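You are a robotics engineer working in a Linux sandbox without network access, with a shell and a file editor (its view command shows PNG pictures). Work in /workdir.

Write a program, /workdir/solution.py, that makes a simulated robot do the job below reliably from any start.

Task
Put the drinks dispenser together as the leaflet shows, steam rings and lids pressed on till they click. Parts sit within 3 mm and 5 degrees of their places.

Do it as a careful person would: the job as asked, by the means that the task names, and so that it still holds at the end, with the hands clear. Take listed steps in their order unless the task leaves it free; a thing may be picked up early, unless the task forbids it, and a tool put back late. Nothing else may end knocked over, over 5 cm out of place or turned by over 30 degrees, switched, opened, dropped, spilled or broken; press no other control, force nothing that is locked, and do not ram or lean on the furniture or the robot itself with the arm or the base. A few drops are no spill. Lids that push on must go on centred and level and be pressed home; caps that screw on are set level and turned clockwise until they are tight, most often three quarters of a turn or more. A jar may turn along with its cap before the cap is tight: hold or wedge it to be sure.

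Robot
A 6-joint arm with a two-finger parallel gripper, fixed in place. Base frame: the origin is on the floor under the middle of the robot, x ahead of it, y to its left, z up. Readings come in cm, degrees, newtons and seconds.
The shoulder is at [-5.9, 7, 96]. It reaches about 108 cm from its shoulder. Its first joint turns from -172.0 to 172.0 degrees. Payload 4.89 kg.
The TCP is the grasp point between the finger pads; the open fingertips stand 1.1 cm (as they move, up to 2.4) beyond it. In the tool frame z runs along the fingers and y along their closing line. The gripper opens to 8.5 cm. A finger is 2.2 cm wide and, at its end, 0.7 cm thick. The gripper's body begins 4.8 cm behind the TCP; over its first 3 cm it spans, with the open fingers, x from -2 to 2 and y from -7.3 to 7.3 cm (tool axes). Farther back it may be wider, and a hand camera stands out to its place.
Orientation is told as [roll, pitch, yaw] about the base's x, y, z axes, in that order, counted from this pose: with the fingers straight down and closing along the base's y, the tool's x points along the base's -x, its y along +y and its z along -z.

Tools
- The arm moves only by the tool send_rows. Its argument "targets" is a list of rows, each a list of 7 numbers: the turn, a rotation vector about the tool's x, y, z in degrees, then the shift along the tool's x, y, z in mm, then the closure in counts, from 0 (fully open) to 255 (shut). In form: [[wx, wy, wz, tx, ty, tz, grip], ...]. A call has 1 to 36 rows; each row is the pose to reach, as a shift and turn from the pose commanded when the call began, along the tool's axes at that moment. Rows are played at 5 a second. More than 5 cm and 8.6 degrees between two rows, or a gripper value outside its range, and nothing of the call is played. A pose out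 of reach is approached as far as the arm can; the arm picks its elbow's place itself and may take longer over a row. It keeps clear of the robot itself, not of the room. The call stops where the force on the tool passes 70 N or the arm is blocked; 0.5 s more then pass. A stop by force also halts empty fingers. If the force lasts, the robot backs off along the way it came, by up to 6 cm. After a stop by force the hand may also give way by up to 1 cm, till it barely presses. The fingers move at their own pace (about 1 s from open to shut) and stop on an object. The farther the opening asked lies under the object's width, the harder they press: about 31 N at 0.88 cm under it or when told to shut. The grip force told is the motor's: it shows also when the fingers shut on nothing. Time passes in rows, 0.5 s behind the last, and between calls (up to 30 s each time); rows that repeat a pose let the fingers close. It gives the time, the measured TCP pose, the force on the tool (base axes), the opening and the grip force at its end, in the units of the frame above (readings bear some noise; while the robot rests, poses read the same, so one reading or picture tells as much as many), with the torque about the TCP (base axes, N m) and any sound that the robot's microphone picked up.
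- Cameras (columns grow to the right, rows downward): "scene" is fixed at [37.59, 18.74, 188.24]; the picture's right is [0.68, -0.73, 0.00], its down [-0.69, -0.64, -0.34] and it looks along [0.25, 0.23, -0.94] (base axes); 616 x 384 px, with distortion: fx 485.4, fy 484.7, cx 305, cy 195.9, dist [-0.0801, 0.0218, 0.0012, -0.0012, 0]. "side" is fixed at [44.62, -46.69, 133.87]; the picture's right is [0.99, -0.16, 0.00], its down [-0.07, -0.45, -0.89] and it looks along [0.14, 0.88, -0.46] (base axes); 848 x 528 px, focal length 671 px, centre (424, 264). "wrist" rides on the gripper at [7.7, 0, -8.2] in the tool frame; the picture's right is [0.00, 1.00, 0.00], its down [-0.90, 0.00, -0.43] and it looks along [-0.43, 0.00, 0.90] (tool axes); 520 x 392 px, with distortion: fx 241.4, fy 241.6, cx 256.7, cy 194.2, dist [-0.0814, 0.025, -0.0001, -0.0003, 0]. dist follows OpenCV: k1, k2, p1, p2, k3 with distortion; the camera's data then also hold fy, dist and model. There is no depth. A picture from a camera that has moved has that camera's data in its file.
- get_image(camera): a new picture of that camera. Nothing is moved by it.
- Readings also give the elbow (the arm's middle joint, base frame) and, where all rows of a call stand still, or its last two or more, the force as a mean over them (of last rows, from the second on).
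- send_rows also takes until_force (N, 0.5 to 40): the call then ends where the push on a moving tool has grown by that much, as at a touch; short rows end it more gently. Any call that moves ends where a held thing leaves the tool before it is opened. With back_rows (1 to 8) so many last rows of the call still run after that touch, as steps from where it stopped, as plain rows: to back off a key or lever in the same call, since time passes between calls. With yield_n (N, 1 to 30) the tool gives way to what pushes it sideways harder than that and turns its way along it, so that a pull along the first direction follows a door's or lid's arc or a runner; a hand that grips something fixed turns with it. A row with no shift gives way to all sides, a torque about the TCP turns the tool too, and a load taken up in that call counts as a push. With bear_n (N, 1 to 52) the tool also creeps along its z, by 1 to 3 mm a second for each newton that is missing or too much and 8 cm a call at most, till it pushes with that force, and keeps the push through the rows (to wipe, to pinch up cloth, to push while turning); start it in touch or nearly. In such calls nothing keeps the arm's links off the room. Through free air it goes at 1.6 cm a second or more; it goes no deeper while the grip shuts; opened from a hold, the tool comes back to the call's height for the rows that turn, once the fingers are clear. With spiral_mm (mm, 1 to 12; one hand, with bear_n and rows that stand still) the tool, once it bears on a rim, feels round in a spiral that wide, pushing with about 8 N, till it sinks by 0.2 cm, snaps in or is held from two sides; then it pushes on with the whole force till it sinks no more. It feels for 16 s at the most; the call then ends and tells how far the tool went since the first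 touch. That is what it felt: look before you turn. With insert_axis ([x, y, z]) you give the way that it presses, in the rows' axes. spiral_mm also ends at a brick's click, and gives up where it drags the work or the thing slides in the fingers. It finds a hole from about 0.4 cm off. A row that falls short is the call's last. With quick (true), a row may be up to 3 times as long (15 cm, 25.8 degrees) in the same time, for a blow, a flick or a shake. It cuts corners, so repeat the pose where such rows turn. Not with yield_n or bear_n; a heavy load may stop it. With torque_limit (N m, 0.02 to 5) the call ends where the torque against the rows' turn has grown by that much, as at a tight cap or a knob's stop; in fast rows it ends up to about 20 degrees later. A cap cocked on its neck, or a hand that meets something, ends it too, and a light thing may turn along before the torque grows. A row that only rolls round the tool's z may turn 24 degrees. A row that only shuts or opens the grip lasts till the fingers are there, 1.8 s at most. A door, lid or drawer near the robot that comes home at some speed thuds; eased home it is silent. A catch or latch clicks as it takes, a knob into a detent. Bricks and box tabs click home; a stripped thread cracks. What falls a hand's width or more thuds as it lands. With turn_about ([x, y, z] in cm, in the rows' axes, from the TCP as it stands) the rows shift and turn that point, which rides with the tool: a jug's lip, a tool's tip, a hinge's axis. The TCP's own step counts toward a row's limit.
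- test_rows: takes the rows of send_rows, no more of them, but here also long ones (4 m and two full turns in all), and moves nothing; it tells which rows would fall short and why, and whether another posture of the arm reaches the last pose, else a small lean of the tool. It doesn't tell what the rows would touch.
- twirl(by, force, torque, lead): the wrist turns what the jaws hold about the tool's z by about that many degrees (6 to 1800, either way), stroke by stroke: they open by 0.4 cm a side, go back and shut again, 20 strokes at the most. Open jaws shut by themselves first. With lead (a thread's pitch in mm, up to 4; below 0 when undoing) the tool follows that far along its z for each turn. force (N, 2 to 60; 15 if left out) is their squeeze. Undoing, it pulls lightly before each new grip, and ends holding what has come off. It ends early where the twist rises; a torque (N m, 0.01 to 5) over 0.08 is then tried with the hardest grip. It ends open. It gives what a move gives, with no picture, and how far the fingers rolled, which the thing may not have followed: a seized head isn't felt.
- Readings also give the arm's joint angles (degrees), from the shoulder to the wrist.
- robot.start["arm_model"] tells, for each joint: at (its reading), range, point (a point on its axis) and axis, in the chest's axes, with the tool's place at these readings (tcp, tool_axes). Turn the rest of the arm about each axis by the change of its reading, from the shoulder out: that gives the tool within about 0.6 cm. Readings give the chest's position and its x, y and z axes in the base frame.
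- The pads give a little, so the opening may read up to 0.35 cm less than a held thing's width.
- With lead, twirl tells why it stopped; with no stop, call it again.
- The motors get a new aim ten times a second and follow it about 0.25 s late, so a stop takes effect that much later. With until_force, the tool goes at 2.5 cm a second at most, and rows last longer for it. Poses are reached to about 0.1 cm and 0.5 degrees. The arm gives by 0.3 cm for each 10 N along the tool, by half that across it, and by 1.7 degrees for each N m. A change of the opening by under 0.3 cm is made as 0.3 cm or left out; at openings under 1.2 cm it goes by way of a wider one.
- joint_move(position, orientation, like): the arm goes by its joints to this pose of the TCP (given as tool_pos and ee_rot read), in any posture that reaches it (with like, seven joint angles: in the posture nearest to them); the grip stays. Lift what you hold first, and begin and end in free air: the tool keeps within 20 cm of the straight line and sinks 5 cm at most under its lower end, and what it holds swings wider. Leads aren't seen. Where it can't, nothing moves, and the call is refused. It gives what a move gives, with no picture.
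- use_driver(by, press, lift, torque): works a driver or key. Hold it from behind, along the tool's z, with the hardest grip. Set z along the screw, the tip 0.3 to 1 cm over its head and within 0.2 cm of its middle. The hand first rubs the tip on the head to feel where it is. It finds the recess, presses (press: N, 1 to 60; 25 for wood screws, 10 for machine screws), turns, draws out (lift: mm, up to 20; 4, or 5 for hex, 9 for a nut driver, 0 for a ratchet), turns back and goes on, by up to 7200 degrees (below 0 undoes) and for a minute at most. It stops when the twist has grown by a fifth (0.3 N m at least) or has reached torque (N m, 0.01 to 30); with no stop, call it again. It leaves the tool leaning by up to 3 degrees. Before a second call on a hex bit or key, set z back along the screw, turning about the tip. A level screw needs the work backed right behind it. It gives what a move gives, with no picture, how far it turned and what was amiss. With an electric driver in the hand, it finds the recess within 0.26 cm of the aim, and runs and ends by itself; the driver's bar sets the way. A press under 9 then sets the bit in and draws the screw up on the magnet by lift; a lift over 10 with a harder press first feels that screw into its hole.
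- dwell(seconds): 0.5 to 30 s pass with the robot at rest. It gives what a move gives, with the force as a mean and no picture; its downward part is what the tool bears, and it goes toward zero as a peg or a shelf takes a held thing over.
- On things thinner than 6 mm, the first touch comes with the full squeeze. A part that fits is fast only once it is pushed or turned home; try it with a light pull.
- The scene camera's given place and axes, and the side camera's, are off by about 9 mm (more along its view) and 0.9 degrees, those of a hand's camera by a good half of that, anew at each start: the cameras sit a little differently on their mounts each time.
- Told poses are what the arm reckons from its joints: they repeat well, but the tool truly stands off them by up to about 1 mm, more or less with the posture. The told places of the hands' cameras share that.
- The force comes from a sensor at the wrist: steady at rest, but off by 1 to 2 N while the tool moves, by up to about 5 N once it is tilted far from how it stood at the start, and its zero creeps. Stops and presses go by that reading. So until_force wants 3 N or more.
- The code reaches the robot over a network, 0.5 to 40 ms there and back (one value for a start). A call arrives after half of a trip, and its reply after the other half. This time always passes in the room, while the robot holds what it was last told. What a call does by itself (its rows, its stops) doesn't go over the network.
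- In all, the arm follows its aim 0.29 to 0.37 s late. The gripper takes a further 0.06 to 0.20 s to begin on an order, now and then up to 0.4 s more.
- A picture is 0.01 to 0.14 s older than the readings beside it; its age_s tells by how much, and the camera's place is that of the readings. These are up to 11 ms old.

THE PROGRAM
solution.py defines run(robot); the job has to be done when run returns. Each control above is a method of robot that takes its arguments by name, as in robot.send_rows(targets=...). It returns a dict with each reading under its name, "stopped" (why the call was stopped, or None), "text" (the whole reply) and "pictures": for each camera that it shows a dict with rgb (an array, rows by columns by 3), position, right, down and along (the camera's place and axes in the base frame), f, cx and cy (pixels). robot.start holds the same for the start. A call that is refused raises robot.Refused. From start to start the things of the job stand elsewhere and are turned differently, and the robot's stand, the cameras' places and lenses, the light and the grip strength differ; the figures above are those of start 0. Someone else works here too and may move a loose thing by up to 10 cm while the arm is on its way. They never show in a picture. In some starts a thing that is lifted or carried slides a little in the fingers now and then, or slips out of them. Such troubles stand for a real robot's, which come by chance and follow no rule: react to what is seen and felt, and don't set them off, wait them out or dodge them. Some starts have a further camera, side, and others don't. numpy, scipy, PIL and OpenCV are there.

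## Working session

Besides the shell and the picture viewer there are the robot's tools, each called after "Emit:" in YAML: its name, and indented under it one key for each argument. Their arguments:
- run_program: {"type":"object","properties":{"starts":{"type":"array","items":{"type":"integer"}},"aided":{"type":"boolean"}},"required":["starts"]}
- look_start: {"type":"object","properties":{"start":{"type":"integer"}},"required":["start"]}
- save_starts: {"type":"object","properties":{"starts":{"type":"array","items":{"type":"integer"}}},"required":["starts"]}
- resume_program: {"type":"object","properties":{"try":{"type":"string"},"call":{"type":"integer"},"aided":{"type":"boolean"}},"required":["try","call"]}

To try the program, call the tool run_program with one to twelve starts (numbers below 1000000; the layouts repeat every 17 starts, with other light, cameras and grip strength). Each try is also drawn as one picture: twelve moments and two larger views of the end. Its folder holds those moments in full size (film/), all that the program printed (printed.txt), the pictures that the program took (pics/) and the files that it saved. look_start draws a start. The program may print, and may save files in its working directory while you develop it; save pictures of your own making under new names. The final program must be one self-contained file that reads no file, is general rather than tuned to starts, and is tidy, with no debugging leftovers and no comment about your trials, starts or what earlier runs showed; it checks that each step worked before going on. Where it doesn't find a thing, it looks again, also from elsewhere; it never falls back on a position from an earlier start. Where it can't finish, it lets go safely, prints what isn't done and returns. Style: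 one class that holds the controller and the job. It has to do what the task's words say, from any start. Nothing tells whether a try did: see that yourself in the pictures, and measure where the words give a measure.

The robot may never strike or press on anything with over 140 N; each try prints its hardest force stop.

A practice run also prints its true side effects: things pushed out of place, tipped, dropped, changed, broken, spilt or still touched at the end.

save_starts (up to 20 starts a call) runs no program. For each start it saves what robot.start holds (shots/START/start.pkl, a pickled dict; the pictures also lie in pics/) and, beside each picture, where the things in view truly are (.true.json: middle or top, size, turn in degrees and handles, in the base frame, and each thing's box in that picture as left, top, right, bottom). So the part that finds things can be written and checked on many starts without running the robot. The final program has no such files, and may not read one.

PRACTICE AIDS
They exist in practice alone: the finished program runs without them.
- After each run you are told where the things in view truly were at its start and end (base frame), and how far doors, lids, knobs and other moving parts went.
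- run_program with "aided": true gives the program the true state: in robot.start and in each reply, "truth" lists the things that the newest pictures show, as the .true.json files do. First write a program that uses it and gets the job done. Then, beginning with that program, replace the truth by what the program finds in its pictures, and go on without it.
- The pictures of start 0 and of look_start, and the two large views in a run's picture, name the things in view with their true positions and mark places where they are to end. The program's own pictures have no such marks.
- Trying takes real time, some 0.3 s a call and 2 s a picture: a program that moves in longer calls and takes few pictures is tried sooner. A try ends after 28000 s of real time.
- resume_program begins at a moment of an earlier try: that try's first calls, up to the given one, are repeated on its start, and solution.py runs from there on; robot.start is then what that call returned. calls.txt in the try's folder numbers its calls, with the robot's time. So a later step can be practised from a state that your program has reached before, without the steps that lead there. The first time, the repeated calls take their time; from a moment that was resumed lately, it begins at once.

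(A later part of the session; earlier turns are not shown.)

```bash
cd /workdir; ls runs | tail -15; wc -l src/*.py solution.py; cat dev/cfg.json; cat dev/l.py
```

```text
032_start90
032_start91
032_start93
033_start200
033_start201
033_start202
033_start203
033_start204
033_start92
033_start94
033_start95
033_start96
033_start97
033_start98
033_start99
   174 src/a_geometry.py
   179 src/b_shapes.py
   533 src/c_vision.py
   364 src/d_planning.py
   746 src/e_job.py
  2161 solution.py
  4157 total
{"stop":20,"errors":30,"keep":1,"verbose":0,"drop":0}
import sys,re,glob
# l.py RUN from_call to_call [regex to keep]
rows=open(glob.glob(f'/workdir/runs/{sys.argv[1]}/log.txt')[0]).read().split('\n')
for x in rows:
    m=re.match(r'\s*([\d.]+) c(\d+) (.*)',x)
    if not m or not int(sys.argv[2])<=int(m[2])<=int(sys.argv[3]): continue
    t=m[3].strip()
    if len(sys.argv)>4:
        if not re.search(sys.argv[4],t): continue
    elif re.match(r'steady|seat|width|body \d+ .* m0\.[5-9]',t): continue
    t=re.sub(r'\s+',' ',t).replace('[ ','[').replace(' ]',']'); t=re.sub(r'(?<![\d])0\.(?=\d)','.',t); t=re.sub(r' real\d+| was\[.*?\]| body\[.*?\]|final=','',t).replace("'until_force': ",'u').replace('stopped in ','')
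    print(m[2],t[:170])
```

```bash
cd /workdir; cat src/e_job.py | sed -n 1,420p
```

```text
# ---------------------------------------------------------------- the controller and the job

SQUEEZE = 0.9
TOUCH, PRESSES = 5, (28, 38)
PERCHES = (SHELF_Z, TOP_Z + 0.3, FLOOR_Z + 1.5, TOP_Z + 3, TOP_Z + 7)
PROUD = 0.2
RUBS = [(x, 0, 0) for x in (0, 0, 0.15, 0.3, 0.3, 0.15, 0, -0.15, -0.3, -0.3, -0.15, 0)]
WANTED = ([(CANISTER, colour, 1) for colour in FLAVOURS[::-1]] + [(LID, colour, 1) for colour in FLAVOURS[::-1]]
          + [(RING, "blue", 3), (NOZZLE, "red", 3), (PAN, "grey", 1), (GRID, "grey", 1), (FUNNEL, "white", 3),
             (STIRRER, "white", 3)])


def paced(path):
    """The rows for a fine path: as long as rows may be, easing in and out."""
    far, swing = gaps(path)
    travel = np.concatenate([[0], np.cumsum(np.maximum(far / 4.6, swing / 7.8))])
    ramp = np.arange(1, int(travel[-1] + 3.6))
    speeds = np.minimum(1, 0.4 * np.minimum(ramp, ramp[::-1]))
    stops = np.interp(np.cumsum(speeds) / speeds.sum() * travel[-1], travel, np.arange(len(path)))
    return [blend(path[i], path[i + 1], [stop - i])[0] for stop in stops for i in [min(int(stop), len(path) - 2)]]


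class Assembler:
    """Drives the arm, keeps a model of the table up to date and works through the leaflet.

    A step that goes amiss raises RuntimeError; the hand is then freed and the step is begun again.
    """

    def __init__(self, robot):
        self.robot = robot
        shoulder = np.add(robot.start["chest position"], robot.start["arm_model"]["point"][0])
        self.room = SimpleNamespace(shoulder=shoulder, table=SimpleNamespace(level=-np.inf), body=None, fixed=[], loose=[])
        self.correction, self.gains, self.blur = np.eye(4), None, None
        self.opening, self.held, self.fallen, self.flavours = FULL_OPENING, None, None, FLAVOURS
        self.seated, self.doubted, self.barred, self.clicked = [], [], [], False
        self.note(robot.start)
        self.aim = self.pose

    @property
    def things(self):
        return self.room.fixed + self.room.loose

    def covers(self, *left_out):
        """The things that may hide others."""
        return [thing for thing in without(self.things, *left_out) if thing.shape is not BOARD]

    # ------------------------------------------------------------ moving

    def note(self, reply):
        turned = Rotation.from_euler("xyz", reply["ee_rot"], degrees=True).as_matrix()
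        self.reply, self.pose, self.width = reply, frame(turned @ FINGERS_DOWN, reply["tool_pos"]), reply["gripper_width"]
        self.clicked |= any(row.startswith("heard") and ("snap" in row or "click" in row) for row in reply["text"].split("\n"))

    def play(self, poses, **options):
        """Sends tool poses as rows. Tells whether all of them were played."""
        closure, played = float(np.clip(255 * (1 - self.opening / FULL_OPENING), 0, 255)), True
        while played and len(poses):
            steps = untwist(inverse(self.aim) @ np.array(poses[:36]))
            count = 1 + int(np.cumprod(np.degrees(norm(np.diff(steps[:, 3:], axis=0))) < 8.5).sum())
            rows = [[*np.degrees(step[3:]).tolist(), *(10 * step[:3]).tolist(), closure] for step in steps[:count]]
            self.note(self.robot.send_rows(targets=rows, **options))
            played = not (self.reply["stopped"] or "out of reach" in self.reply["text"] or "bear_n" in options)
            self.aim, poses = poses[count - 1] if played else self.pose, poses[count:]
            if self.held and (self.width < self.opening + 0.3 or "left the tool" in self.reply["text"]):
                part = self.fallen = self.held
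                self.held, part.pose, part.flat, part.match = None, self.pose @ part.in_hand, False, 0
                raise RuntimeError("the part slipped out")
        return played

    def set_opening(self, opening):
        opening = min(opening, FULL_OPENING)
        if opening != self.opening:
            self.opening = opening
            self.play([self.aim] * 2)

    def steady(self):
        """Takes out what is left between the arm's aim and its pose."""
        far, swing = gaps(np.array([self.pose, self.aim]))
        if far[0] > 0.05 or swing[0] > 0.25:
            target, self.aim = self.aim, self.pose
            self.play([target] * 2)

    def slide(self, *poses, step=1.2):
        """Goes straight through the poses."""
        return self.play(line(self.aim, *poses, step=step)[1:])

    def feel(self, *poses, step=0.45, force=TOUCH):
        """Goes straight through the poses and stops at a touch. Gives how far short of the last one it ended."""
        self.play(line(self.aim, *poses, step=step)[1:], until_force=force)
        return norm(poses[-1][:3, 3] - self.pose[:3, 3])

    def travel(self, target, opening=None):
        """Goes by a free way to a pose in free air, and arrives with this opening."""
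        if opening is not None:
            self.set_opening(min(opening, self.opening))
        load = moved(self.held.in_hand, some(self.held.shape.rim, 150)) if self.held else ()
        legs = route(self.room, self.aim, target, self.width, without(self.things, self.held), load)
        if legs is None:
            raise RuntimeError("no free way")
        rows = [self.aim, *(pose for leg in legs for pose in paced(leg)), target, target]
        played = self.play(rows[1:])
        if played and norm(self.pose[:3, 3] - target[:3, 3]) > 0.5:
            self.steady()
        if not played or norm(self.pose[:3, 3] - target[:3, 3]) > 0.5:
            passed = np.argmin([norm(pose[:3, 3] - self.pose[:3, 3]) for pose in rows])
            self.slide(*rows[max(passed - 3, 0):max(passed, 1)][::-1])
            raise RuntimeError("stopped on the way")
        if opening is not None:
            self.set_opening(opening)

    # ------------------------------------------------------------ looking

    def picture(self):
        return self.robot.get_image(camera="wrist")["pictures"]["wrist"], self.width

    def develop(self, pictures):
        views = [make_view(picture, width, self.correction) for picture, width in pictures]
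        if self.gains is None:
            self.gains, self.blur = white_balance(views), excess_blur(views)
        for view in views:
            classify(view, self.gains)
            sharpen(view, self.blur)
        return views

    def snap(self):
        return self.develop([self.picture()])

    def pictures_from(self, poses):
        pictures = []
        for pose in poses:
            with suppress(RuntimeError, self.robot.Refused):
                self.travel(pose, None if self.held else FULL_OPENING)
                pictures.append(self.picture())
        return pictures

    def pictures_of(self, place, away, count):
        return self.pictures_from(viewpoints(self.room, self.aim, place, away, count, self.things))

    def watched_place(self):
        """Where the scene camera looks, a little under the shoulder's height."""
        scene = self.robot.start["pictures"]["scene"]
        eye, along = np.array(scene["position"]), np.array(scene["along"])
        return eye + along * (self.room.shoulder[2] - 20 - eye[2]) / along[2]

    def survey(self, turn_number):
        """Pictures from two arcs over the table; each turn takes them from other places."""
        ahead = self.watched_place() - self.room.shoulder
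        yaws = np.degrees(np.arctan2(ahead[1], ahead[0])) + np.linspace(-40, 40, 6) * (1, 1.2, 0.8)[turn_number % 3]
        rolled = turn(Z, (0, 70, -70)[turn_number % 3]) @ frame(FINGERS_DOWN)
        poses = np.array([shift(self.room.shoulder + 11 * Z) @ turn(Z, yaw) @ shift(reach * X) @ rolled
                          for reach, arc in ((62, yaws), (82, yaws[::-1])) for yaw in arc])
        return self.pictures_from(poses[reachable(posture(poses, self.room.shoulder))])

    def search_table(self, shape, colour, views, count, level=None):
        table = self.room.table
        return search(shape, colour, views, self.covers(), table, table.low, table.high, count, level)

    def map_table(self, body, views):
        """Notes the body, the table, and the leaflet on its stand."""
        room = self.room
        room.body, room.fixed, room.table = body, [body], find_table(views, body)
        room.fixed += self.search_table(LEAFLET, "paper", views, 1, room.table.level + 0.5)

    def find_dispenser(self):
        """Finds the body from above, and sets the hand's camera right on it from close by. Gives all views, or none."""
        pictures, centre = [], self.watched_place()
        for turn_number in range(3):
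            pictures += self.survey(turn_number)
            views = self.develop(pictures)
            body = find_body(views, centre - (65, 65, 0), centre + (65, 65, 25))
            if body and judge(calibrate(body, views, self.correction)[0], views, []).match > SURE:
                body.colour = "dark grey"
                self.map_table(body, self.develop(pictures))
                close = self.pictures_of(body.pose[:3, 3] + 13 * Z, 26, 7)
                if len(close) > 2:
                    for views in map(self.develop, (close, close + pictures, close + pictures)):
                        fitted, self.correction = calibrate(body, views, self.correction)
                        body.pose = fitted.pose
                    return views
        return []

    def take_stock(self):
        """Finds the body and then all else. Tells whether the body is there."""
        room, views = self.room, self.find_dispenser()
        if not views:
            return False
        body = room.body
        self.map_table(body, views)
        room.table.boards = find_boards(views, self.covers(), room.table)
        for turn_number in (1, 2, 3):
            for shape, colour, count in WANTED:
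                count -= len(such(room.loose, shape, colour))
                room.loose += self.search_table(shape, colour, views, count) if count else []
            sure = [part for part in room.loose if part.match > CONFIRMED]
            if turn_number == 3 or len(sure) == sum(count for _, _, count in WANTED):
                break
            room.loose = sure
            views += self.develop(self.survey(turn_number))
        room.fixed += room.table.boards + find_holders(views, room.table.boards, self.covers())
        patches = moved(body.pose, np.array([lattice((-1, -1, 0), (1, 1, 0), 1) + (x, SEAT_Y, TOP_Z) for x in LANES]))
        shares = {colour: votes(views, patches, colour, []).mean(1) for colour in FLAVOURS}
        self.flavours = max(permutations(FLAVOURS), key=lambda order: sum(shares[c][i] for i, c in enumerate(order)))
        return True

    def refit(self, thing, views):
        """The thing as it shows in the views, near where it was thought to be."""
        others = self.covers(thing) + [put(board, shift(-0.25 * Z) @ board.pose) for board in self.room.table.boards]

        def fitted(*spread):
            return better(*(judge(fit(thing, views, others, springs(spread), reaches), views, others)
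                            for reaches in ((2, 2, 1.5, 1.5), (8, 6, 4, 3, 2, 1.5, 1.5))), margin=0.02)

        if len(views) == 1:
            return fitted(1, 1, 0.005, 0.03, 0.03, 10) if thing.flat else fitted(0.3, 0.3, 0.08, 3, 3, 8)
        seen = [fitted(1, 1, 0.005, 0.03, 0.03, 10)] if thing.flat else []
        if not seen or seen[0].match < SURE + 0.1:
            seen.append(settle(fitted(1, 1, 0.5, 8, 8, 15), views, others, self.room.table))
        return better(seen[0], seen[-1], margin=0.03)

    def place_body(self, pose):
        change = pose @ inverse(self.room.body.pose)
        self.room.body.pose = pose
        for part in self.seated:
            part.pose = change @ part.pose

    def refit_body(self, views):
        """Brings the body, and what is seated on it, up to date. Gives it as seen, judged by what shows best of it."""
        group = [self.room.body] + [part for part in self.seated if part.shape in (CANISTER, LID)]
        others = self.covers(*group)

        def fitted(spread, reaches):
            things = fit_together(group, views, others, springs(spread), reaches)
            return put(strongest([judge(t, views, others + without(things, t)) for t in things]), things[0].pose)

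        seen = fitted((0.1, 0.1, 0.03, 0.03, 0.03, 0.3), (4, 3, 2, 1.5, 1.5))
        if seen.match < SURE:
            pushed = fitted((2, 2, 0.03, 0.03, 0.03, 6), (20, 14, 10, 7, 5, 3, 2, 1.5, 1.5))
            seen = better(seen, pushed) if pushed.evidence > AMPLE else seen
        seen.found = seen.match > CONFIRMED or seen.evidence > AMPLE
        if seen.found:
            self.place_body(seen.pose)
        return seen

    def locate_body(self, count=2):
        """Looks at the body from a safe distance. If it isn't there, searches round its place for it or for a canister on it.

        Gives the views in which it was found.
        """
        body, place, views = self.room.body, middle(self.room.body), []
        self.place_body(stood(body.pose, self.room.table.level))
        for away, more in ((32, count), (42, 5)):
            views += self.develop(self.pictures_of(place + 5 * Z, away, more))
            if views and self.refit_body(views).found:
                return views
        if not views:
            return views
        low, high = place + (-30, -30, 5), place + (30, 30, 10)
        found = [find_body(views, low, high)]
        found += [put(seen, seen.pose @ inverse(part.step.home)) for part in self.seated if part.shape is CANISTER
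                  for seen in search(CANISTER, part.colour, views, [], self.room.table, low[:2], high[:2], 1, lowest(part))]
        best = max(filter(None, found), key=lambda thing: thing.match, default=None)
        if best and best.match > CONFIRMED:
            self.place_body(stood(best.pose, self.room.table.level))
        return views if self.refit_body(views).found else []

    def adopt(self, thing, seen):
        thing.pose, thing.flat, thing.match = seen.pose, seen.flat, seen.match

    def hunt(self, shape, colour, views, things, low, high):
        """Such parts as may lie between two corners on the table, or else may have fallen onto the body."""
        table, around = self.room.table, moved(self.room.body.pose, corners(BODY.bounds))[:, :2]
        found = search(shape, colour, views, things, table, low, high, 1)
        for height in PERCHES:
            if all(thing.match < SURE for thing in found):
                perched = search(shape, colour, views, things, table, around.min(0), around.max(0), 1, table.level + height)
                found += [thing for thing in perched if thing.match > CONFIRMED or shape in (PAN, GRID)]
        return found

    def follow_neighbours(self, part, views):
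        """Brings the loose things round the part up to date; one that has left its place is sought nearby."""
        for other in without(self.room.loose, part):
            place = middle(other)
            if norm(place - middle(part)) > part.shape.radius + other.shape.radius + 10:
                continue
            seen = judge(put(other, other.pose), views, self.covers(other), 3)
            if len(views) > 1 or seen.evidence < 0:
                seen = self.refit(other, views)
                if seen.evidence < -0.5:
                    other.match = 0
                    seen = max([seen] + search(other.shape, other.colour, views, self.covers(other), self.room.table,
                                               place[:2] - 13, place[:2] + 13, 1), key=lambda t: t.match)
                if seen.match > SURE:
                    self.adopt(other, seen)

    def locate(self, part, least=CONFIRMED - 0.06):
        """Brings the part and its neighbours up to date; where it isn't found, looks farther afield."""
        room, place = self.room, middle(part)
        views = self.develop(self.pictures_of(place, 17 + 0.8 * part.shape.radius, 2))
        self.follow_neighbours(part, views)
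        seen, others = self.refit(part, views) if views else judge(part, [], []), self.covers(part)
        level = support(room.table, place[None])[0] if lowest(part) < room.table.level + 1.8 else lowest(part)
        if seen.match < SURE + 0.08 or part.shape in (GRID, RING):
            seen = strongest([seen, recognise(part.shape, part.colour, views, others, room.table, place, level)])
        if seen.match < CONFIRMED:
            views += self.develop(self.pictures_of(place, 30, 4))
            if not views:
                raise RuntimeError("no sight of the part")
            seen = max(seen, self.refit(part, views), key=lambda t: t.match)
        if seen.match < CONFIRMED:
            found = self.hunt(part.shape, part.colour, views, others, place[:2] - 20, place[:2] + 20)
            seen = better(seen, strongest(found)) if found else seen
        if part.shape in (PAN, GRID) and FAINT < seen.match < SURE + 0.08:
            seen = shake(seen, views, others, room.table)
        if seen.match < least:
            room.loose = without(room.loose, part)
            self.doubted += [seen] if seen.match > FAINT else []
            raise RuntimeError("part not found")
        self.adopt(part, seen)

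    def confirm(self, part):
        """Takes a close look at the part, unless it is small and surely stands upright, and another if it has moved."""
        if part.match < SURE or not part.flat or tilt(part) > 3 or part.shape in (PAN, GRID):
            place = middle(part)
            self.locate(part)
            if norm(middle(part) - place) > 3:
                self.locate(part)

    def find_fallen(self):
        """Looks where a loose part that has slipped out has come to lie."""
        part, self.fallen = self.fallen, None
        if any(part is other for other in self.room.loose):
            while lowest(part) > self.room.table.level + 1 and not overlap(part, self.covers(part)):
                part.pose = shift(-0.3 * Z) @ part.pose
            self.locate(part)

    # ------------------------------------------------------------ handling

    def grasp(self, part, move):
        """Closes the fingers on the part, after a last look at it."""
        self.travel(backing(part.pose @ move.grip)[-1], move.width + PICK_PLAY)
        self.steady()
        views = self.snap()
        if part is self.room.body:
            self.refit_body(views)
        else:
            seen = judge(self.refit(part, views), views, self.covers(part), by_colour=False)
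            least, part.match = np.clip(0.7 * part.match, FAINT, LIKELY), 0
            if seen.match < least or norm(middle(seen) - middle(part)) > 0.6:
                self.barred.append(part.pose @ move.grip)
                raise RuntimeError("the part isn't where it was")
            self.follow_neighbours(part, views)
            if len(in_the_way(self.room, rising(part.pose), move.grip, self.width - 0.3,
                              without(self.room.loose, part))) > len(move.blockers):
                raise RuntimeError("something has come in the way")
            part.pose = seen.pose
        way = backing(part.pose @ move.grip)
        if self.feel(way[-1] @ shift(0, 0, 0.5), way[0]) < 0.25:
            self.steady()
            self.set_opening(max(move.width - SQUEEZE, 0))
            if -0.45 < self.width - move.width < 0.3:
                self.held, self.clicked = part, False
                part.in_hand, part.taken = inverse(move.grip), way[0]
                return
        self.barred.append(way[0])
        self.let_go(move.width + PICK_PLAY)
        raise RuntimeError("no hold on the part")

    def let_go(self, opening):
        """Opens the fingers and draws the hand back."""
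        if self.held:
            self.held.pose, self.held = self.pose @ self.held.in_hand, None
        self.set_opening(opening)
        self.play([*line(self.aim, back := backing(self.aim)[-1], step=1.2)[1:], back])

    def sight_hold(self):
        """Measures in one picture how the held part sits in the fingers and where the body is. Gives that view."""
        self.steady()
        part, views, axes = self.held, self.snap(), self.pose[:3, :3]
        part.pose = self.pose @ part.in_hand

        def fitted(start, spread, reaches):
            return judge(fit(put(part, start), views, [], springs(spread, axes), reaches), views, [], by_colour=False)

        seen = fitted(part.pose, (0.08, 0.03, 0.04, 0.2, 0.4, 0.3), (4, 3, 2, 1.5, 1.5))
        if seen.match < SURE + 0.1:
            pivot = self.pose @ shift(0, 0, fingertip(self.width) - 0.6)
            starts = [shift(-drop * Z) @ pivot @ turn(Y, swing) @ inverse(pivot) @ part.pose
                      for drop in (0, 0.5, 1.3, 2.2) for swing in (0, -11, 11, -24, 24)]
            slid = max((fitted(start, (0.5, 0.03, 0.5, 0.3, 8, 0.5), (14, 10, 7, 5, 3, 2, 1.5, 1.5)) for start in starts),
                       key=lambda thing: thing.match)
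            seen = better(seen, slid) if slid.match > CONFIRMED else seen
        if seen.match > LIKELY:
            part.pose, part.in_hand = seen.pose, inverse(self.pose) @ seen.pose
        if self.refit_body(views).evidence < -2:
            raise RuntimeError("the body isn't where it was")
        return views

    def can_follow(self, way):
        """Whether the hand can go along these tool poses, with what it holds, and touch nothing."""
        poses = np.concatenate([line(*way, step=1.0), backing(way[-1])])
        return (np.isfinite(awkwardness(self.room, poses).max())
                and clearance(self.room, poses, self.width, without(self.things, self.held)).min() > -0.1)

    def set_down(self, way):
        """Lowers the held part by touch along tool poses, and lets it go."""
        if self.feel(way[-2]) < 0.3:
            self.feel(shift(-0.12 * Z) @ way[-1], step=0.15)
        self.let_go(self.width + PICK_PLAY)

    def park(self, way):
        """Sets the held part down at the end of its way."""
        part = self.held
        self.travel(way[0] @ inverse(part.in_hand))
        self.sight_hold()
        if not self.can_follow(way @ inverse(part.in_hand)):
            raise RuntimeError("the part has turned in the fingers")
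        self.set_down(way @ inverse(part.in_hand))
        part.pose, part.flat = way[-1], True
```

```bash
cd /workdir; cat src/e_job.py | sed -n 420,746p
```

```text
        part.pose, part.flat = way[-1], True

    def insert(self, step, move):
        """Leads the held part home, unless it has slid too far into the fingers for that. Tells whether it got there."""
        part, body = self.held, self.room.body
        self.travel(body.pose @ step.way[0] @ move.spin @ inverse(part.in_hand))
        for _ in range(3):
            views = self.sight_hold()
            way = body.pose @ self.seat_offset(step, views) @ step.way @ move.spin @ inverse(part.in_hand)
            deeper = middle(put(part, move.grip @ part.in_hand))[2] - part.shape.middle[2]
            if not self.can_follow(way) or step.press and deeper > 0.3:
                break
            if self.lead_in(step, way) or step.press and self.clicked:
                return True
            self.slide(shift(max(way[1, 2, 3] - self.aim[2, 3], 0) * Z) @ self.aim, step=0.6)
            self.feel(way[0])
        return False

    def base_of(self, step):
        """The seated part that takes the part of this step, if any."""
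        return next((part for part in self.seated if part.shape is BASES.get(step.shape.name)
                     and norm(part.step.home[:2, 3] - step.home[:2, 3]) < 1), None)

    def seat_offset(self, step, views):
        """How the seated part that takes this one has used its play, in the body's frame."""
        base = self.base_of(step)
        if base is None:
            return np.eye(4)
        others = self.covers(base)
        seen = fit(base, views, others, springs((0.08, 0.08, 0.02, 0.1, 0.1, 1)), (4, 3, 2, 1.5, 1.5))
        if judge(seen, views, others).match > LIKELY:
            base.pose = seen.pose
        off = inverse(self.room.body.pose) @ base.pose
        return shift(*off[:2, 3], 0) @ turn(Z, 0 if base.shape.round else heading(off)) @ shift(*-step.home[:2, 3], 0)

    def lead_in(self, step, way):
        """Follows the tool's way by touch, feels round where the part catches, and presses those parts that click."""
        if self.feel(way[0], way[1]) > 0.3:
            return False
        self.steady()
        if step.shape is PAN:
            return self.slide_in(way)
        short = self.feel(shift(-0.1 * Z) @ way[-1], step=0.25 if step.shape is STIRRER else 0.15)
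        slack = 0.45 if step.press or step.shape is GRID else 0.25
        if short < slack or step.shape is GRID:
            return short < slack
        self.play([self.aim] * 5, bear_n=8, spiral_mm=3, insert_axis=(-Z @ self.pose[:3, :3]).tolist())
        self.play([self.aim] * 3, bear_n=1)
        return self.feel(shift(*self.pose[:2, 3] - way[-1][:2, 3], -0.1) @ way[-1], step=0.15) < slack

    def slide_in(self, way):
        """Lowers the pan between its rails, slides it up to the back of the bay and eases it off that, if it is felt."""
        across, ahead = self.room.body.pose[:3, :2].T
        for aside in (0, 0.09, -0.09, 0.18, -0.18, 0.28, -0.28):
            above, down, home = shift(aside * across) @ way[1:]
            if self.feel(above, down, step=0.15) < 0.25:
                short = self.feel(home, shift(0.9 * ahead) @ home, step=0.1)
                self.slide(shift(-0.12 * ahead) @ self.aim)
                return 0.3 < short < 1
            self.slide(above)
        return False

    def press_on(self, part):
        """Presses on the part's top with both fingertips, harder if need be. Tells whether it has clicked."""
        tool, opening = self.pushing_pose(part, shift(0.6 * Z) @ part.pose[None].repeat(2, 0))
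        touch, above = part.pose @ tool, shift(0.6 * Z) @ part.pose @ tool
        self.travel(backing(above)[-2], opening)
        self.steady()
        for force in PRESSES:
            if self.feel(above) < 0.3:
                self.feel(shift(-2.2 * Z) @ touch, step=0.15, force=force)
                self.slide(above, step=0.6)
            if self.clicked:
                break
        self.slide(backing(above)[-1])
        return self.clicked

    def pushing_pose(self, part, way):
        """The handiest tool pose, in the part's frame, and the opening for pushing it along a way."""
        pushes = part.shape.pushes
        costs = grip_costs(self.room, pushes, way, 0, self.room.fixed, without(self.room.loose, part))
        if costs.min() > 20:
            raise RuntimeError("no room to push the part")
        costs += angle_between((way[-1] @ pushes.grips)[..., :3, 0], self.aim[:3, 0]) / 60
        kind, spin = np.unravel_index(costs.argmin(), costs.shape)
        return pushes.grips[kind, spin], pushes.widths[kind]

    def push_grid(self, grid, step):
        """Slides the grid back along the pan with the fingertips, steering it so that its ribs drop in.

        Then feels its height, and works it to and fro where it stands proud.
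        """
        body = self.room.body
        way = np.array([body.pose @ step.home, shift(-1.2 * body.pose[:3, 1]) @ body.pose @ step.way[-1] @ shift(0, 0, -0.5)])
        tool, opening = self.pushing_pose(grid, way)
        self.travel(backing(way[1] @ tool)[-2], opening)
        self.steady()
        views = self.snap()
        self.refit_body(views)
        home = body.pose @ self.seat_offset(step, views) @ step.home
        seen = self.refit(grid, views)
        x, y, _ = (inverse(home) @ (seen if seen.match > CONFIRMED else grid).pose)[:3, 3]
        start, *pushes, above, down = home @ frame(place=[(x, y - 1, 0), (x, y, 0), (0, 0.4 * y, 0.15), (0, 0.35, 0.3),
                                                          (0, 0.1, 1), (0, 0.4, 1), (0, 0.4, -0.4)]) @ tool

        def stands_proud():
            self.slide(above, step=0.3)
            self.feel(down, step=0.1)
            return (inverse(self.pose) @ home @ shift(0, -2.8, 0.92))[2, 3] - fingertip(opening) > PROUD

        grid.match, flush = 0, False
        if self.feel(start) < 0.3:
            if self.feel(*pushes[:-1], step=0.15) < 0.6:
                self.slide(pushes[-1], step=0.3)
                start, flush = above, not stands_proud()
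                if not flush:
                    self.play(frame(place=np.array(RUBS) @ home[:3, :3].T) @ self.aim, bear_n=4,
                              insert_axis=(-Z @ self.aim[:3, :3]).tolist())
                    flush = not stands_proud()
            self.slide(start, step=0.3)
            grid.pose = frame(grid.pose[:3, :3], home[:3, 3])
        self.slide(backing(start)[-1])
        if not flush:
            raise RuntimeError("the grid doesn't lie flush")

    def fetch(self, part, way=None):
        """Picks the part up for its way, after putting aside what blocks that. Gives the move that it was taken for."""
        for _ in range(5):
            move = choose_move(self.room, part, way, self.barred)
            if move is None:
                break
            if way is None or not move.blockers:
                self.grasp(part, move)
                self.slide(shift(4 * Z) @ self.aim, step=0.8)
                return move
            self.put_aside(move.blockers[0])
        part.match = 0
        raise RuntimeError("no grip on the part")

    def put_aside(self, part):
        self.confirm(part)
        self.park(self.fetch(part).way)

    def set_aside(self, part):
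        """Sets the held part down as it sits in the fingers: on a free place if there is one, else where it was taken."""
        single = SimpleNamespace(grips=(part.shape.spins @ inverse(part.in_hand))[None], widths=np.array([self.width]))
        others = without(self.things, part)
        places = parking_places(self.room, part.shape, others, part.shape.rests)
        costs = np.array([grip_costs(self.room, single, rising(place), PICK_PLAY, others, [])[0] for place in places])
        way = rising(part.taken)
        if np.isfinite(costs.min(initial=np.inf)):
            place, spin = np.unravel_index(costs.argmin(), costs.shape)
            way = rising(places[place] @ single.grips[0, spin])
        self.travel(way[0])
        self.set_down(way)

    def free_hand(self):
        """Sets aside whatever is held. If it has clicked on or can't be taken anywhere, lets it go where it comes to rest."""
        part = self.held
        if part and not self.clicked:
            with suppress(RuntimeError, self.robot.Refused):
                self.set_aside(part)
        if self.held:
            self.feel(shift((self.room.table.level - self.aim[2, 3]) * Z) @ self.aim)
            self.let_go(self.width + RELEASE_PLAY)
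        if part:
            part.flat = False

    # ------------------------------------------------------------ the job

    def bring_body_in_reach(self, steps, lift):
        """Moves the body, just clear of the table or on it, where the arm couldn't work on it as it stands."""
        body = self.room.body
        move = body_move(self.room, steps)
        if move is None:
            return True
        for blocker in move.blockers:
            self.put_aside(blocker)
        self.grasp(body, move)
        start, end = np.array([body.pose, move.way[-1]]) @ move.grip
        self.slide(shift(lift * Z) @ start, step=0.2)
        self.slide(shift(lift * Z) @ end, step=0.5)
        self.slide(end, step=0.15)
        self.let_go(move.width + PICK_PLAY)
        self.locate_body()
        return False

    def next_part(self, step):
        """The part that is to go in next, checked by sight: one that has been begun with, else the nearest.

        If none is known, searches the whole table and follows up the best find, even a faint one.
        """
        room = self.room
        known, found = (such(parts, step.shape, step.colour) for parts in (room.loose, self.doubted))
        if known:
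            home = (room.body.pose @ step.home)[:3, 3]
            part = min(known, key=lambda part: norm(middle(part) - home) - 100 * (part.step is step))
            self.confirm(part)
            return part
        for turn_number in range(3):
            if all(part.match < CONFIRMED for part in found):
                found += self.hunt(step.shape, step.colour, self.develop(self.survey(turn_number)), self.covers(),
                                   room.table.low, room.table.high)
        if not found:
            raise LookupError("the part is nowhere to be seen")
        part = strongest(found)
        room.loose, self.doubted = room.loose + [part], without(self.doubted, part)
        self.locate(part, FAINT)
        return part

    def is_home(self, part, step):
        """Whether the part sits in its place, or, if it is to be pressed on, lies ready for that."""
        off = inverse(self.room.body.pose @ step.home) @ part.pose
        swing = angle_between(off[:3, 2], Z)
        if not part.shape.round:
            swing = max(swing, angle_between(off[:3, 0], part.shape.spins[:, :3, 0]).min())
        apart = moved(off, part.shape.middle[None])[0] - part.shape.middle
        apart[2] -= np.clip(apart[2], 0, 0.25 * step.press)
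        return norm(apart) < 0.28 and swing < 4

    def lies_on_pan(self, grid, step):
        off = inverse(self.room.body.pose @ step.home) @ grid.pose
        return grid.shape is GRID and abs(off[0, 0]) > 0.98 and (abs(off[:3, 3] - (0, -2, 0.3)) < (1, 2.5, 0.8)).all()

    def check_seat(self, part, step):
        """Looks where the part has come to lie, and from more sides if that isn't plainly its place."""
        views = self.snap()
        for more in (0, 3):
            views += self.develop(self.pictures_of(middle(part), 22, more)) if more else []
            if not self.refit_body(views).found and more:
                self.locate_body()
            seen = self.refit(part, views)
            if seen.match > LIKELY and self.is_home(seen, step):
                return self.adopt(part, seen)
        self.locate(part)

    def work_on(self, step):
        """One move toward the end of a step."""
        self.free_hand()
        room, part = self.room, self.next_part(step)
        part.step = step
        if step.shape is GRID or not self.is_home(part, step):
            part.clicked = False
            if not self.lies_on_pan(part, step):
                move = self.fetch(part, room.body.pose @ step.way)
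                if not move.final:
                    return self.park(move.way)
                if not self.insert(step, move):
                    raise RuntimeError("the part didn't go in")
                self.let_go(move.width + RELEASE_PLAY)
                part.flat = False
                if step.shape is not GRID:
                    part.pose = room.body.pose @ step.home @ move.spin
            if step.shape is GRID:
                self.push_grid(part, step)
            self.check_seat(part, step)
        if step.press and self.is_home(part, step):
            part.clicked |= self.press_on(part)
            self.clicked = False
            if not part.clicked:
                self.locate(part)
        if self.is_home(part, step):
            room.loose, room.fixed, self.seated = without(room.loose, part), room.fixed + [part], self.seated + [part]

    def look_over(self):
        """Looks at the whole dispenser, from the top down. Parts that have left their places count as loose again."""
        room, views = self.room, self.locate_body(4 if self.seated else 2)
        for part in self.seated[::-1] if views else ():
            if not any(self.base_of(other.step) is part for other in self.seated):
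                part.flat = False
                here, there = (judge(t, views, self.covers(part), 3) for t in (put(part, part.pose), self.refit(part, views)))
                shifted = there.match > max(SURE, here.match + 0.15) and norm(middle(there) - middle(here)) > 0.5
                if here.evidence < -0.6 or shifted:
                    part.match, room.loose = 0, room.loose + [part]
                    room.fixed, self.seated = without(room.fixed, part), without(self.seated, part)

    def open_steps(self, steps):
        return [step for step in steps if not any(part.step is step for part in self.seated)]

    def advance(self, steps):
        """Works on the first open step, or looks the work over if there is none. Tells whether all is done."""
        if self.open_steps(steps):
            self.work_on(self.open_steps(steps)[0])
            return False
        self.look_over()
        return not self.open_steps(steps)

    def persist(self, work, tries):
        """Repeats the work until it is done, or until so many tries have seated no further part."""
        most, left = len(self.seated), tries
        while left:
            try:
                if work():
                    return
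            except (RuntimeError, self.robot.Refused):
                for remedy in [self.locate_body] * bool(self.held) + [self.free_hand, self.look_over, self.find_fallen]:
                    with suppress(RuntimeError, self.robot.Refused):
                        remedy()
            except LookupError:
                return
            most, left = max(most, len(self.seated)), tries if len(self.seated) > most else left - 1

    def assemble(self):
        """Does the job. Gives the names of what isn't done."""
        if not self.take_stock():
            return ["everything, as the dispenser's body wasn't found"]
        steps = leaflet_steps(self.flavours)
        for lift in (1.1, 0):
            self.persist(partial(self.bring_body_in_reach, steps, lift), 4)
        self.persist(partial(self.advance, steps), 16)
        return ([f"{step.colour} {step.shape.name}" for step in self.open_steps(steps)]
                + [f"the click of a {part.shape.name}" for part in self.seated if part.step.press and not part.clicked])

    def finish(self):
        """Leaves the hand empty, open and well above the work."""
        with suppress(RuntimeError, self.robot.Refused):
            self.free_hand()
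        with suppress(RuntimeError, self.robot.Refused):
            q = posture(self.pose, self.room.shoulder)
            self.travel(arm_frames(np.array([q[0], 50, 38, 0, np.pi / 2, q[5]]), self.room.shoulder)[0], FULL_OPENING)


def run(robot):
    assembler = Assembler(robot)
    left = assembler.assemble()
    assembler.finish()
    print("Not done: " + ", ".join(left) if left else "The dispenser is assembled.")
```

```bash
cd /workdir/dev; grep -n "slipped\|ERR\|error" ../runs/033_start97/log.txt | head -20; cat trace.py
```

```text
372:1172.3 c576 !! the part slipped out


# ---- development tracing
import resource, json, os, pickle, time, traceback
np.set_printoptions(precision=2, suppress=True, linewidth=200)
CFG = json.load(open('/workdir/dev/cfg.json'))
_S = SimpleNamespace(calls=0, pics=0, job=None, truth=[], n=0, t0=time.time(), notes=[])
_SH = {s.name: s for s in (BODY, PAN, GRID, NOZZLE, FUNNEL, RING, CANISTER, STIRRER, LID, LEAFLET, BOARD, HOLDER)}
def log(*a):
    with open('log.txt', 'a') as f: print(f"{_S.job.reply['t']:6.1f} c{_S.calls}", *a, file=f)
def pp(T): return np.r_[T[:3, 3], Rotation.from_matrix(T[:3, :3]).as_euler('xyz', degrees=True)].round(2)
def nm(t): return t.shape.name.split()[-1]
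def err(t):
    c = [np.array(x['centre']) - middle(t) for x in _S.truth if nm(t) in x['name']]
    c = min(c, key=norm, default=None)
    return '' if c is None or norm(c) > 2.5 else f'true{c}'
def show(tag, views, things):
    os.makedirs('dbg', exist_ok=True)
    for view in views[:2]:
        _S.n += 1; im = cv2.resize(np.uint8(255 * (view.source[0]['rgb'][:, :, ::-1] / 255) ** .75), None, fx=2, fy=2, interpolation=cv2.INTER_CUBIC)
        for t, c in zip(things, [(255, 0, 255), (0, 255, 255), (0, 255, 0)]):
            e = outline(t.shape, moved(inverse(t.pose), view.pose[None, :3, 3])[0]); P = moved(t.pose, e[:, 0]); u = project(view, P)
            k = pick(view.clear, u) & ~hidden(view, P, [t] + [o for o in _S.job.covers() if o.shape is not t.shape or norm(middle(o) - middle(t)) > 2])
            for p in 2 * u[k] + .5: cv2.circle(im, tuple((p * 16).astype(int).tolist()), 14, c, -1, cv2.LINE_AA, 4)
        cv2.imwrite(f'dbg/{_S.n:03}_{tag}.jpg', im)
    return f'#{_S.n}'
def keep(tag, views, things, **more):
    if CFG.get('keep') and len(views) == 1:
        with open('views.pkl', 'ab') as f: pickle.dump(dict(tag=tag, n=_S.n, views=[v.source for v in views], correction=_S.job.correction, gains=_S.job.gains, blur=_S.job.blur, things=[(t.shape.name, t.colour, t.pose) for t in things], room=[(t.shape.name, t.colour, t.pose) for t in _S.job.things], truth=_S.truth, **more), f)
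class Spy:
    def __init__(s, robot): s.r, s.start, s.Refused = robot, robot.start, robot.Refused
    def get_image(s, **k):
        _S.calls += 1; r = s.r.get_image(**k); _S.truth = r.get('truth', []); _S.truth = _S.truth.get('things', []) if isinstance(_S.truth, dict) else _S.truth; return r
    def send_rows(s, **k):
        _S.calls += 1
        if getattr(_S, 'drop', None) is not None and _S.job.held and len(k['targets']) > 6:
            n = min(_S.drop, len(k['targets']) - 3); _S.drop = None; rows = [list(x) for x in k['targets'][:n + 3]]
            for x in rows[n:]: x[6] = max(x[6] - 70, 0)
            r = s.r.send_rows(targets=rows); log('DROP', nm(_S.job.held), n, r['tool_pos'], 'thud' in r['text']); r['text'] += ' left the tool'; r['stopped'] = 'x'; _S.notes.append('D'); return r
        try: r = s.r.send_rows(**k)
        except s.Refused as e: log('REFUSED', e); raise
        extra = [l for l in r['text'].split('\n') if l.split(':')[0] not in ('t', 'tool_pos', 'ee_rot', 'ft_force', 'moment', 'gripper_width', 'gripper_force', 'joint angles', 'elbow', 'chest position', 'chest axes', 'truth', "joints allow a turn about the tool's z of") and l.strip()]
        if extra and (r['stopped'] or any(w in ' '.join(extra) for w in ('heard', 'reach')) or 'bear_n' in k): log('   >', {a: b for a, b in k.items() if a in ('until_force', 'bear_n')}, ' | '.join(extra).replace('the force on the tool changed by as much as was asked', 'touch').split('; the commanded')[0][:330], np.array(r['ft_force']))
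        return r
def wrap(name):
    def deco(f):
        old = getattr(Assembler, name); setattr(Assembler, name, lambda self, *a, **k: f(self, partial(old, self), *a, **k))
    return deco
_make_view = make_view
def make_view(p, w, c):
    v = _make_view(p, w, c); v.source = (p, w); return v
@wrap('refit')
def _(j, old, t, views):
    r = old(t, views)
    if not getattr(_S, 'quiet', 0):
        log(' refit', nm(t), f'v{len(views)} m{r.match:.2f} e{r.evidence:.1f} g{judge(put(r, r.pose), views, j.covers(t), by_colour=False).match:.2f}', 'flat' if r.flat else f'tilt{tilt(r):.0f}', middle(r) - middle(t), err(r), show('refit_' + nm(t), views, [r]) if (len(views) == 1 or r.match < .5) and not getattr(_S, 'all', 0) else ''); keep('refit', views, [r])
    return r
@wrap('locate')
def _(j, old, t, *a):
    _S.part = t; r = old(t, *a); log(' located', nm(t), f'm{t.match:.2f}', middle(t), f'tilt{tilt(t):.0f}', err(t)); return r
@wrap('refit_body')
def _(j, old, views):
    a = j.room.body.pose; r = old(views); log(' body', len(views), pp(inverse(a) @ r.pose)[[0, 1, 2, 5]], f'm{r.match:.2f} e{r.evidence:.1f}'); return r
@wrap('sight_hold')
def _(j, old):
    t = j.held; a = t.in_hand; v = old(); m = put(t, t.in_hand); m0 = put(t, a)
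    log(' hold', nm(t), f'm{judge(put(t, t.pose), v, [], by_colour=False).match:.2f} w{j.width}', middle(m) - middle(m0), np.degrees(untwist(t.in_hand @ inverse(a))[3:]), err(t), err(put(t, j.pose @ a)).replace('true', 'was'), err(j.room.body).replace('true', 'body'), show('hold_' + nm(t), v, [t, j.room.body])); keep('hold', v, [t, j.room.body], tool=j.pose, before=a); return v
@wrap('steady')
def _(j, old):
    a = untwist(inverse(j.aim) @ j.pose); old(); b = untwist(inverse(j.aim) @ j.pose)
    if CFG.get('verbose') or norm(b[:3]) > .08: log(f' steady {norm(a[:3]):.2f}/{np.degrees(norm(a[3:])):.2f} -> {norm(b[:3]):.2f}/{np.degrees(norm(b[3:])):.2f}')
@wrap('can_follow')
def _(j, old, way):
    r = old(way)
    if not r: P = np.concatenate([line(*way, step=1.0), backing(way[-1])]); log(' cannot follow', awkwardness(j.room, P).max(), [(nm(t), round(float(c), 2)) for t in without(j.things, j.held) if (c := clearance(j.room, P, j.width, [t]).min()) < 0])
    return r
@wrap('feel')
def _(j, old, *p, **k):
    r = old(*p, **k)
    if k.get('step') == .1 and not j.held: g = next(t for t in j.room.loose if t.shape is GRID); log(' PROUD', round((inverse(j.pose) @ j.room.body.pose @ g.step.home @ shift(0, -2.8, 0.92))[2, 3] - fingertip(7), 2), f'lean{angle_between(j.pose[:3, 2], -Z):.0f}')
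    if r > .15: log(f' feel short {r:.2f}', p[-1][:3, 3] - j.pose[:3, 3])
    return r
@wrap('lead_in')
def _(j, old, step, way):
    r = old(step, way); log(' lead_in', r, 'tool-way', (j.pose[:3, 3] - way[-1][:3, 3]) @ j.room.body.pose[:3, :3]); return r
@wrap('seat_offset')
def _(j, old, *a):
    r = old(*a); log(' seat', pp(r)[[0, 1, 5]]); return r
@wrap('grasp')
def _(j, old, t, m):
    T = t.pose @ m.grip; log('grasp', nm(t), t.colour, f"final={getattr(m, 'final', 0)} cost{getattr(m, 'cost', 0):.1f} w{m.width} lean{angle_between(T[:3, 2], -Z):.0f} phi{angle_between(m.grip[:3, 2], -Z):.0f} st{stretch(posture(T, j.room.shoulder)):.0f}"); old(t, m); log(' width', j.width)
@wrap('is_home')
def _(j, old, t, step):
    r = old(t, step); o = inverse(j.room.body.pose @ step.home) @ t.pose
    if norm(o[:3, 3]) < 3 and not np.allclose(o, getattr(_S, 'o', 0)): log(' home?', r, pp(o))
    _S.o = o; return r
def pack(j, steps):
    T = j.things; f = lambda t: dict(shape=t.shape.name, colour=t.colour, pose=t.pose, flat=getattr(t, 'flat', False), match=getattr(t, 'match', 0), step=next((i for i, s in enumerate(steps) if s is getattr(t, 'step', None)), None), seated=any(t is s for s in j.seated), clicked=any(t is s for s in j.seated))
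    return dict(fixed=[f(t) for t in j.room.fixed], loose=[f(t) for t in j.room.loose], table=j.room.table, correction=j.correction, gains=j.gains, blur=j.blur, flavours=j.flavours, opening=j.opening, calls=_S.calls, shoulder=j.room.shoulder, scene={k: v for k, v in j.robot.start['pictures']['scene'].items() if k != 'rgb'})
_steps = leaflet_steps
def leaflet_steps(f):
    _S.steps = _steps(f); j = _S.job
    for t in j.things:
        if isinstance(getattr(t, 'step', None), int): t.step = _S.steps[t.step]
    return _S.steps
@wrap('take_stock')
def _(j, old):
    if CFG.get('resume'):
        d = pickle.load(open(CFG['resume'], 'rb')); g = lambda x: SimpleNamespace(**{'clicked': x['seated'], **x, 'shape': _SH[x['shape']], 'pose': twist(untwist(x['pose']))})
        j.room.fixed, j.room.loose, j.room.table = [g(x) for x in d['fixed']], [g(x) for x in d['loose']], d['table']; j.room.body = j.room.fixed[0]; j.room.table.boards = [t for t in j.room.fixed if t.shape is BOARD]
        j.seated = [t for t in j.room.fixed if t.seated]; j.correction, j.gains, j.flavours, j.opening, _S.calls = d['correction'], d['gains'], d['flavours'], d['opening'], d['calls']; j.blur = d['blur']; return True
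    r = old(); log('stock', r, pp(j.correction), *[f'{nm(t)}:{getattr(t, "match", 0):.2f}' + (f't{tilt(t):.0f}' if tilt(t) > 3 else '') for t in j.things]); return r
@wrap('bring_body_in_reach')
def _(j, old, steps, lift):
    if j.seated: return True
    try: r = old(steps, lift)
    except RuntimeError as e: log('!!', e); _S.notes.append(f'body:{e}'); raise
    log('body in reach', r); return r
@wrap('work_on')
def _(j, old, step):
    i = next(i for i, s in enumerate(_S.steps) if s is step)
    if i >= CFG.get('stop', 20): raise KeyboardInterrupt
    if not os.path.exists(f'state{i}.pkl'): pickle.dump(pack(j, _S.steps), open(f'state{i}.pkl', 'wb'))
    if i in CFG.get('flip', []):
        CFG['flip'].remove(i); t = j.next_part(step); rest = next(r for r in t.shape.rests if r[2, 2] < -0.99); log('FLIP')
        goal = rising(parking_places(j.room, t.shape, without(j.things, t), [rest])[0])
        for _ in range(4):
            m = j.fetch(t, goal); j.park(m.way); j.locate(t)
            if tilt(t) > 140: break
        t.step = step; log('FLIPPED', tilt(t))
    log(f'== step {i} {step.shape.name} real{time.time() - _S.t0:.0f}'); _S.tries = getattr(_S, 'tries', 0) + 1
    try: r = old(step)
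    except RuntimeError as e:
        log('!!', e); _S.notes.append(f'{i}:{e}')
        if len(_S.notes) > CFG.get('errors', 99): raise KeyboardInterrupt
        raise
    return r
@wrap('fetch')
def _(j, old, t, way=None):
    r = old(t, way); _S.rng = getattr(_S, 'rng', None) or np.random.default_rng(int(abs(j.room.body.pose[0, 3]) * 1000))
    if _S.rng.random() < CFG.get('drop', 0) and _S.notes.count('D') < 7: _S.drop = int(_S.rng.integers(0, 8))
    return r
@wrap('press_on')
def _(j, old, t):
    r = old(t); log(' press', r); return r
@wrap('follow_neighbours')
def _(j, old, t, views):
    a = [(o, middle(o), o.match) for o in j.room.loose]; _S.quiet = True; old(t, views); _S.quiet = False
    for o, p, m in a:
        if norm(middle(o) - p) > .5 or (o.match == 0) > (m == 0): log(' neighbour', nm(o), middle(o) - p, f'm{o.match:.2f}', err(o))
@wrap('look_over')
def _(j, old):
    _S.quiet = False; _S.all = True; n = len(j.seated); old(); _S.all = False; log('look_over', n, len(j.seated))
_run = run
def run(robot):
    spy = Spy(robot)
    if CFG.get('resume'):
        d = pickle.load(open(CFG['resume'], 'rb')); spy.start = dict(robot.start); spy.start['arm_model'] = dict(point=[d['shoulder'] - robot.start['chest position']]); spy.start['pictures'] = dict(scene=d['scene'])
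    init = Assembler.__init__
    def start(self, r): _S.job = self; init(self, r)
    Assembler.__init__ = start
    try: _run(spy)
    except KeyboardInterrupt: print('ABORT')
    except Exception: print(traceback.format_exc()[-900:])
    print(f"t{_S.job.reply['t']:.0f} real{time.time() - _S.t0:.0f} cpu{time.process_time():.0f} rss{resource.getrusage(0).ru_maxrss // 1024}", '; '.join(n for n in _S.notes if n != 'D').replace('the part ', '')[:400])
```

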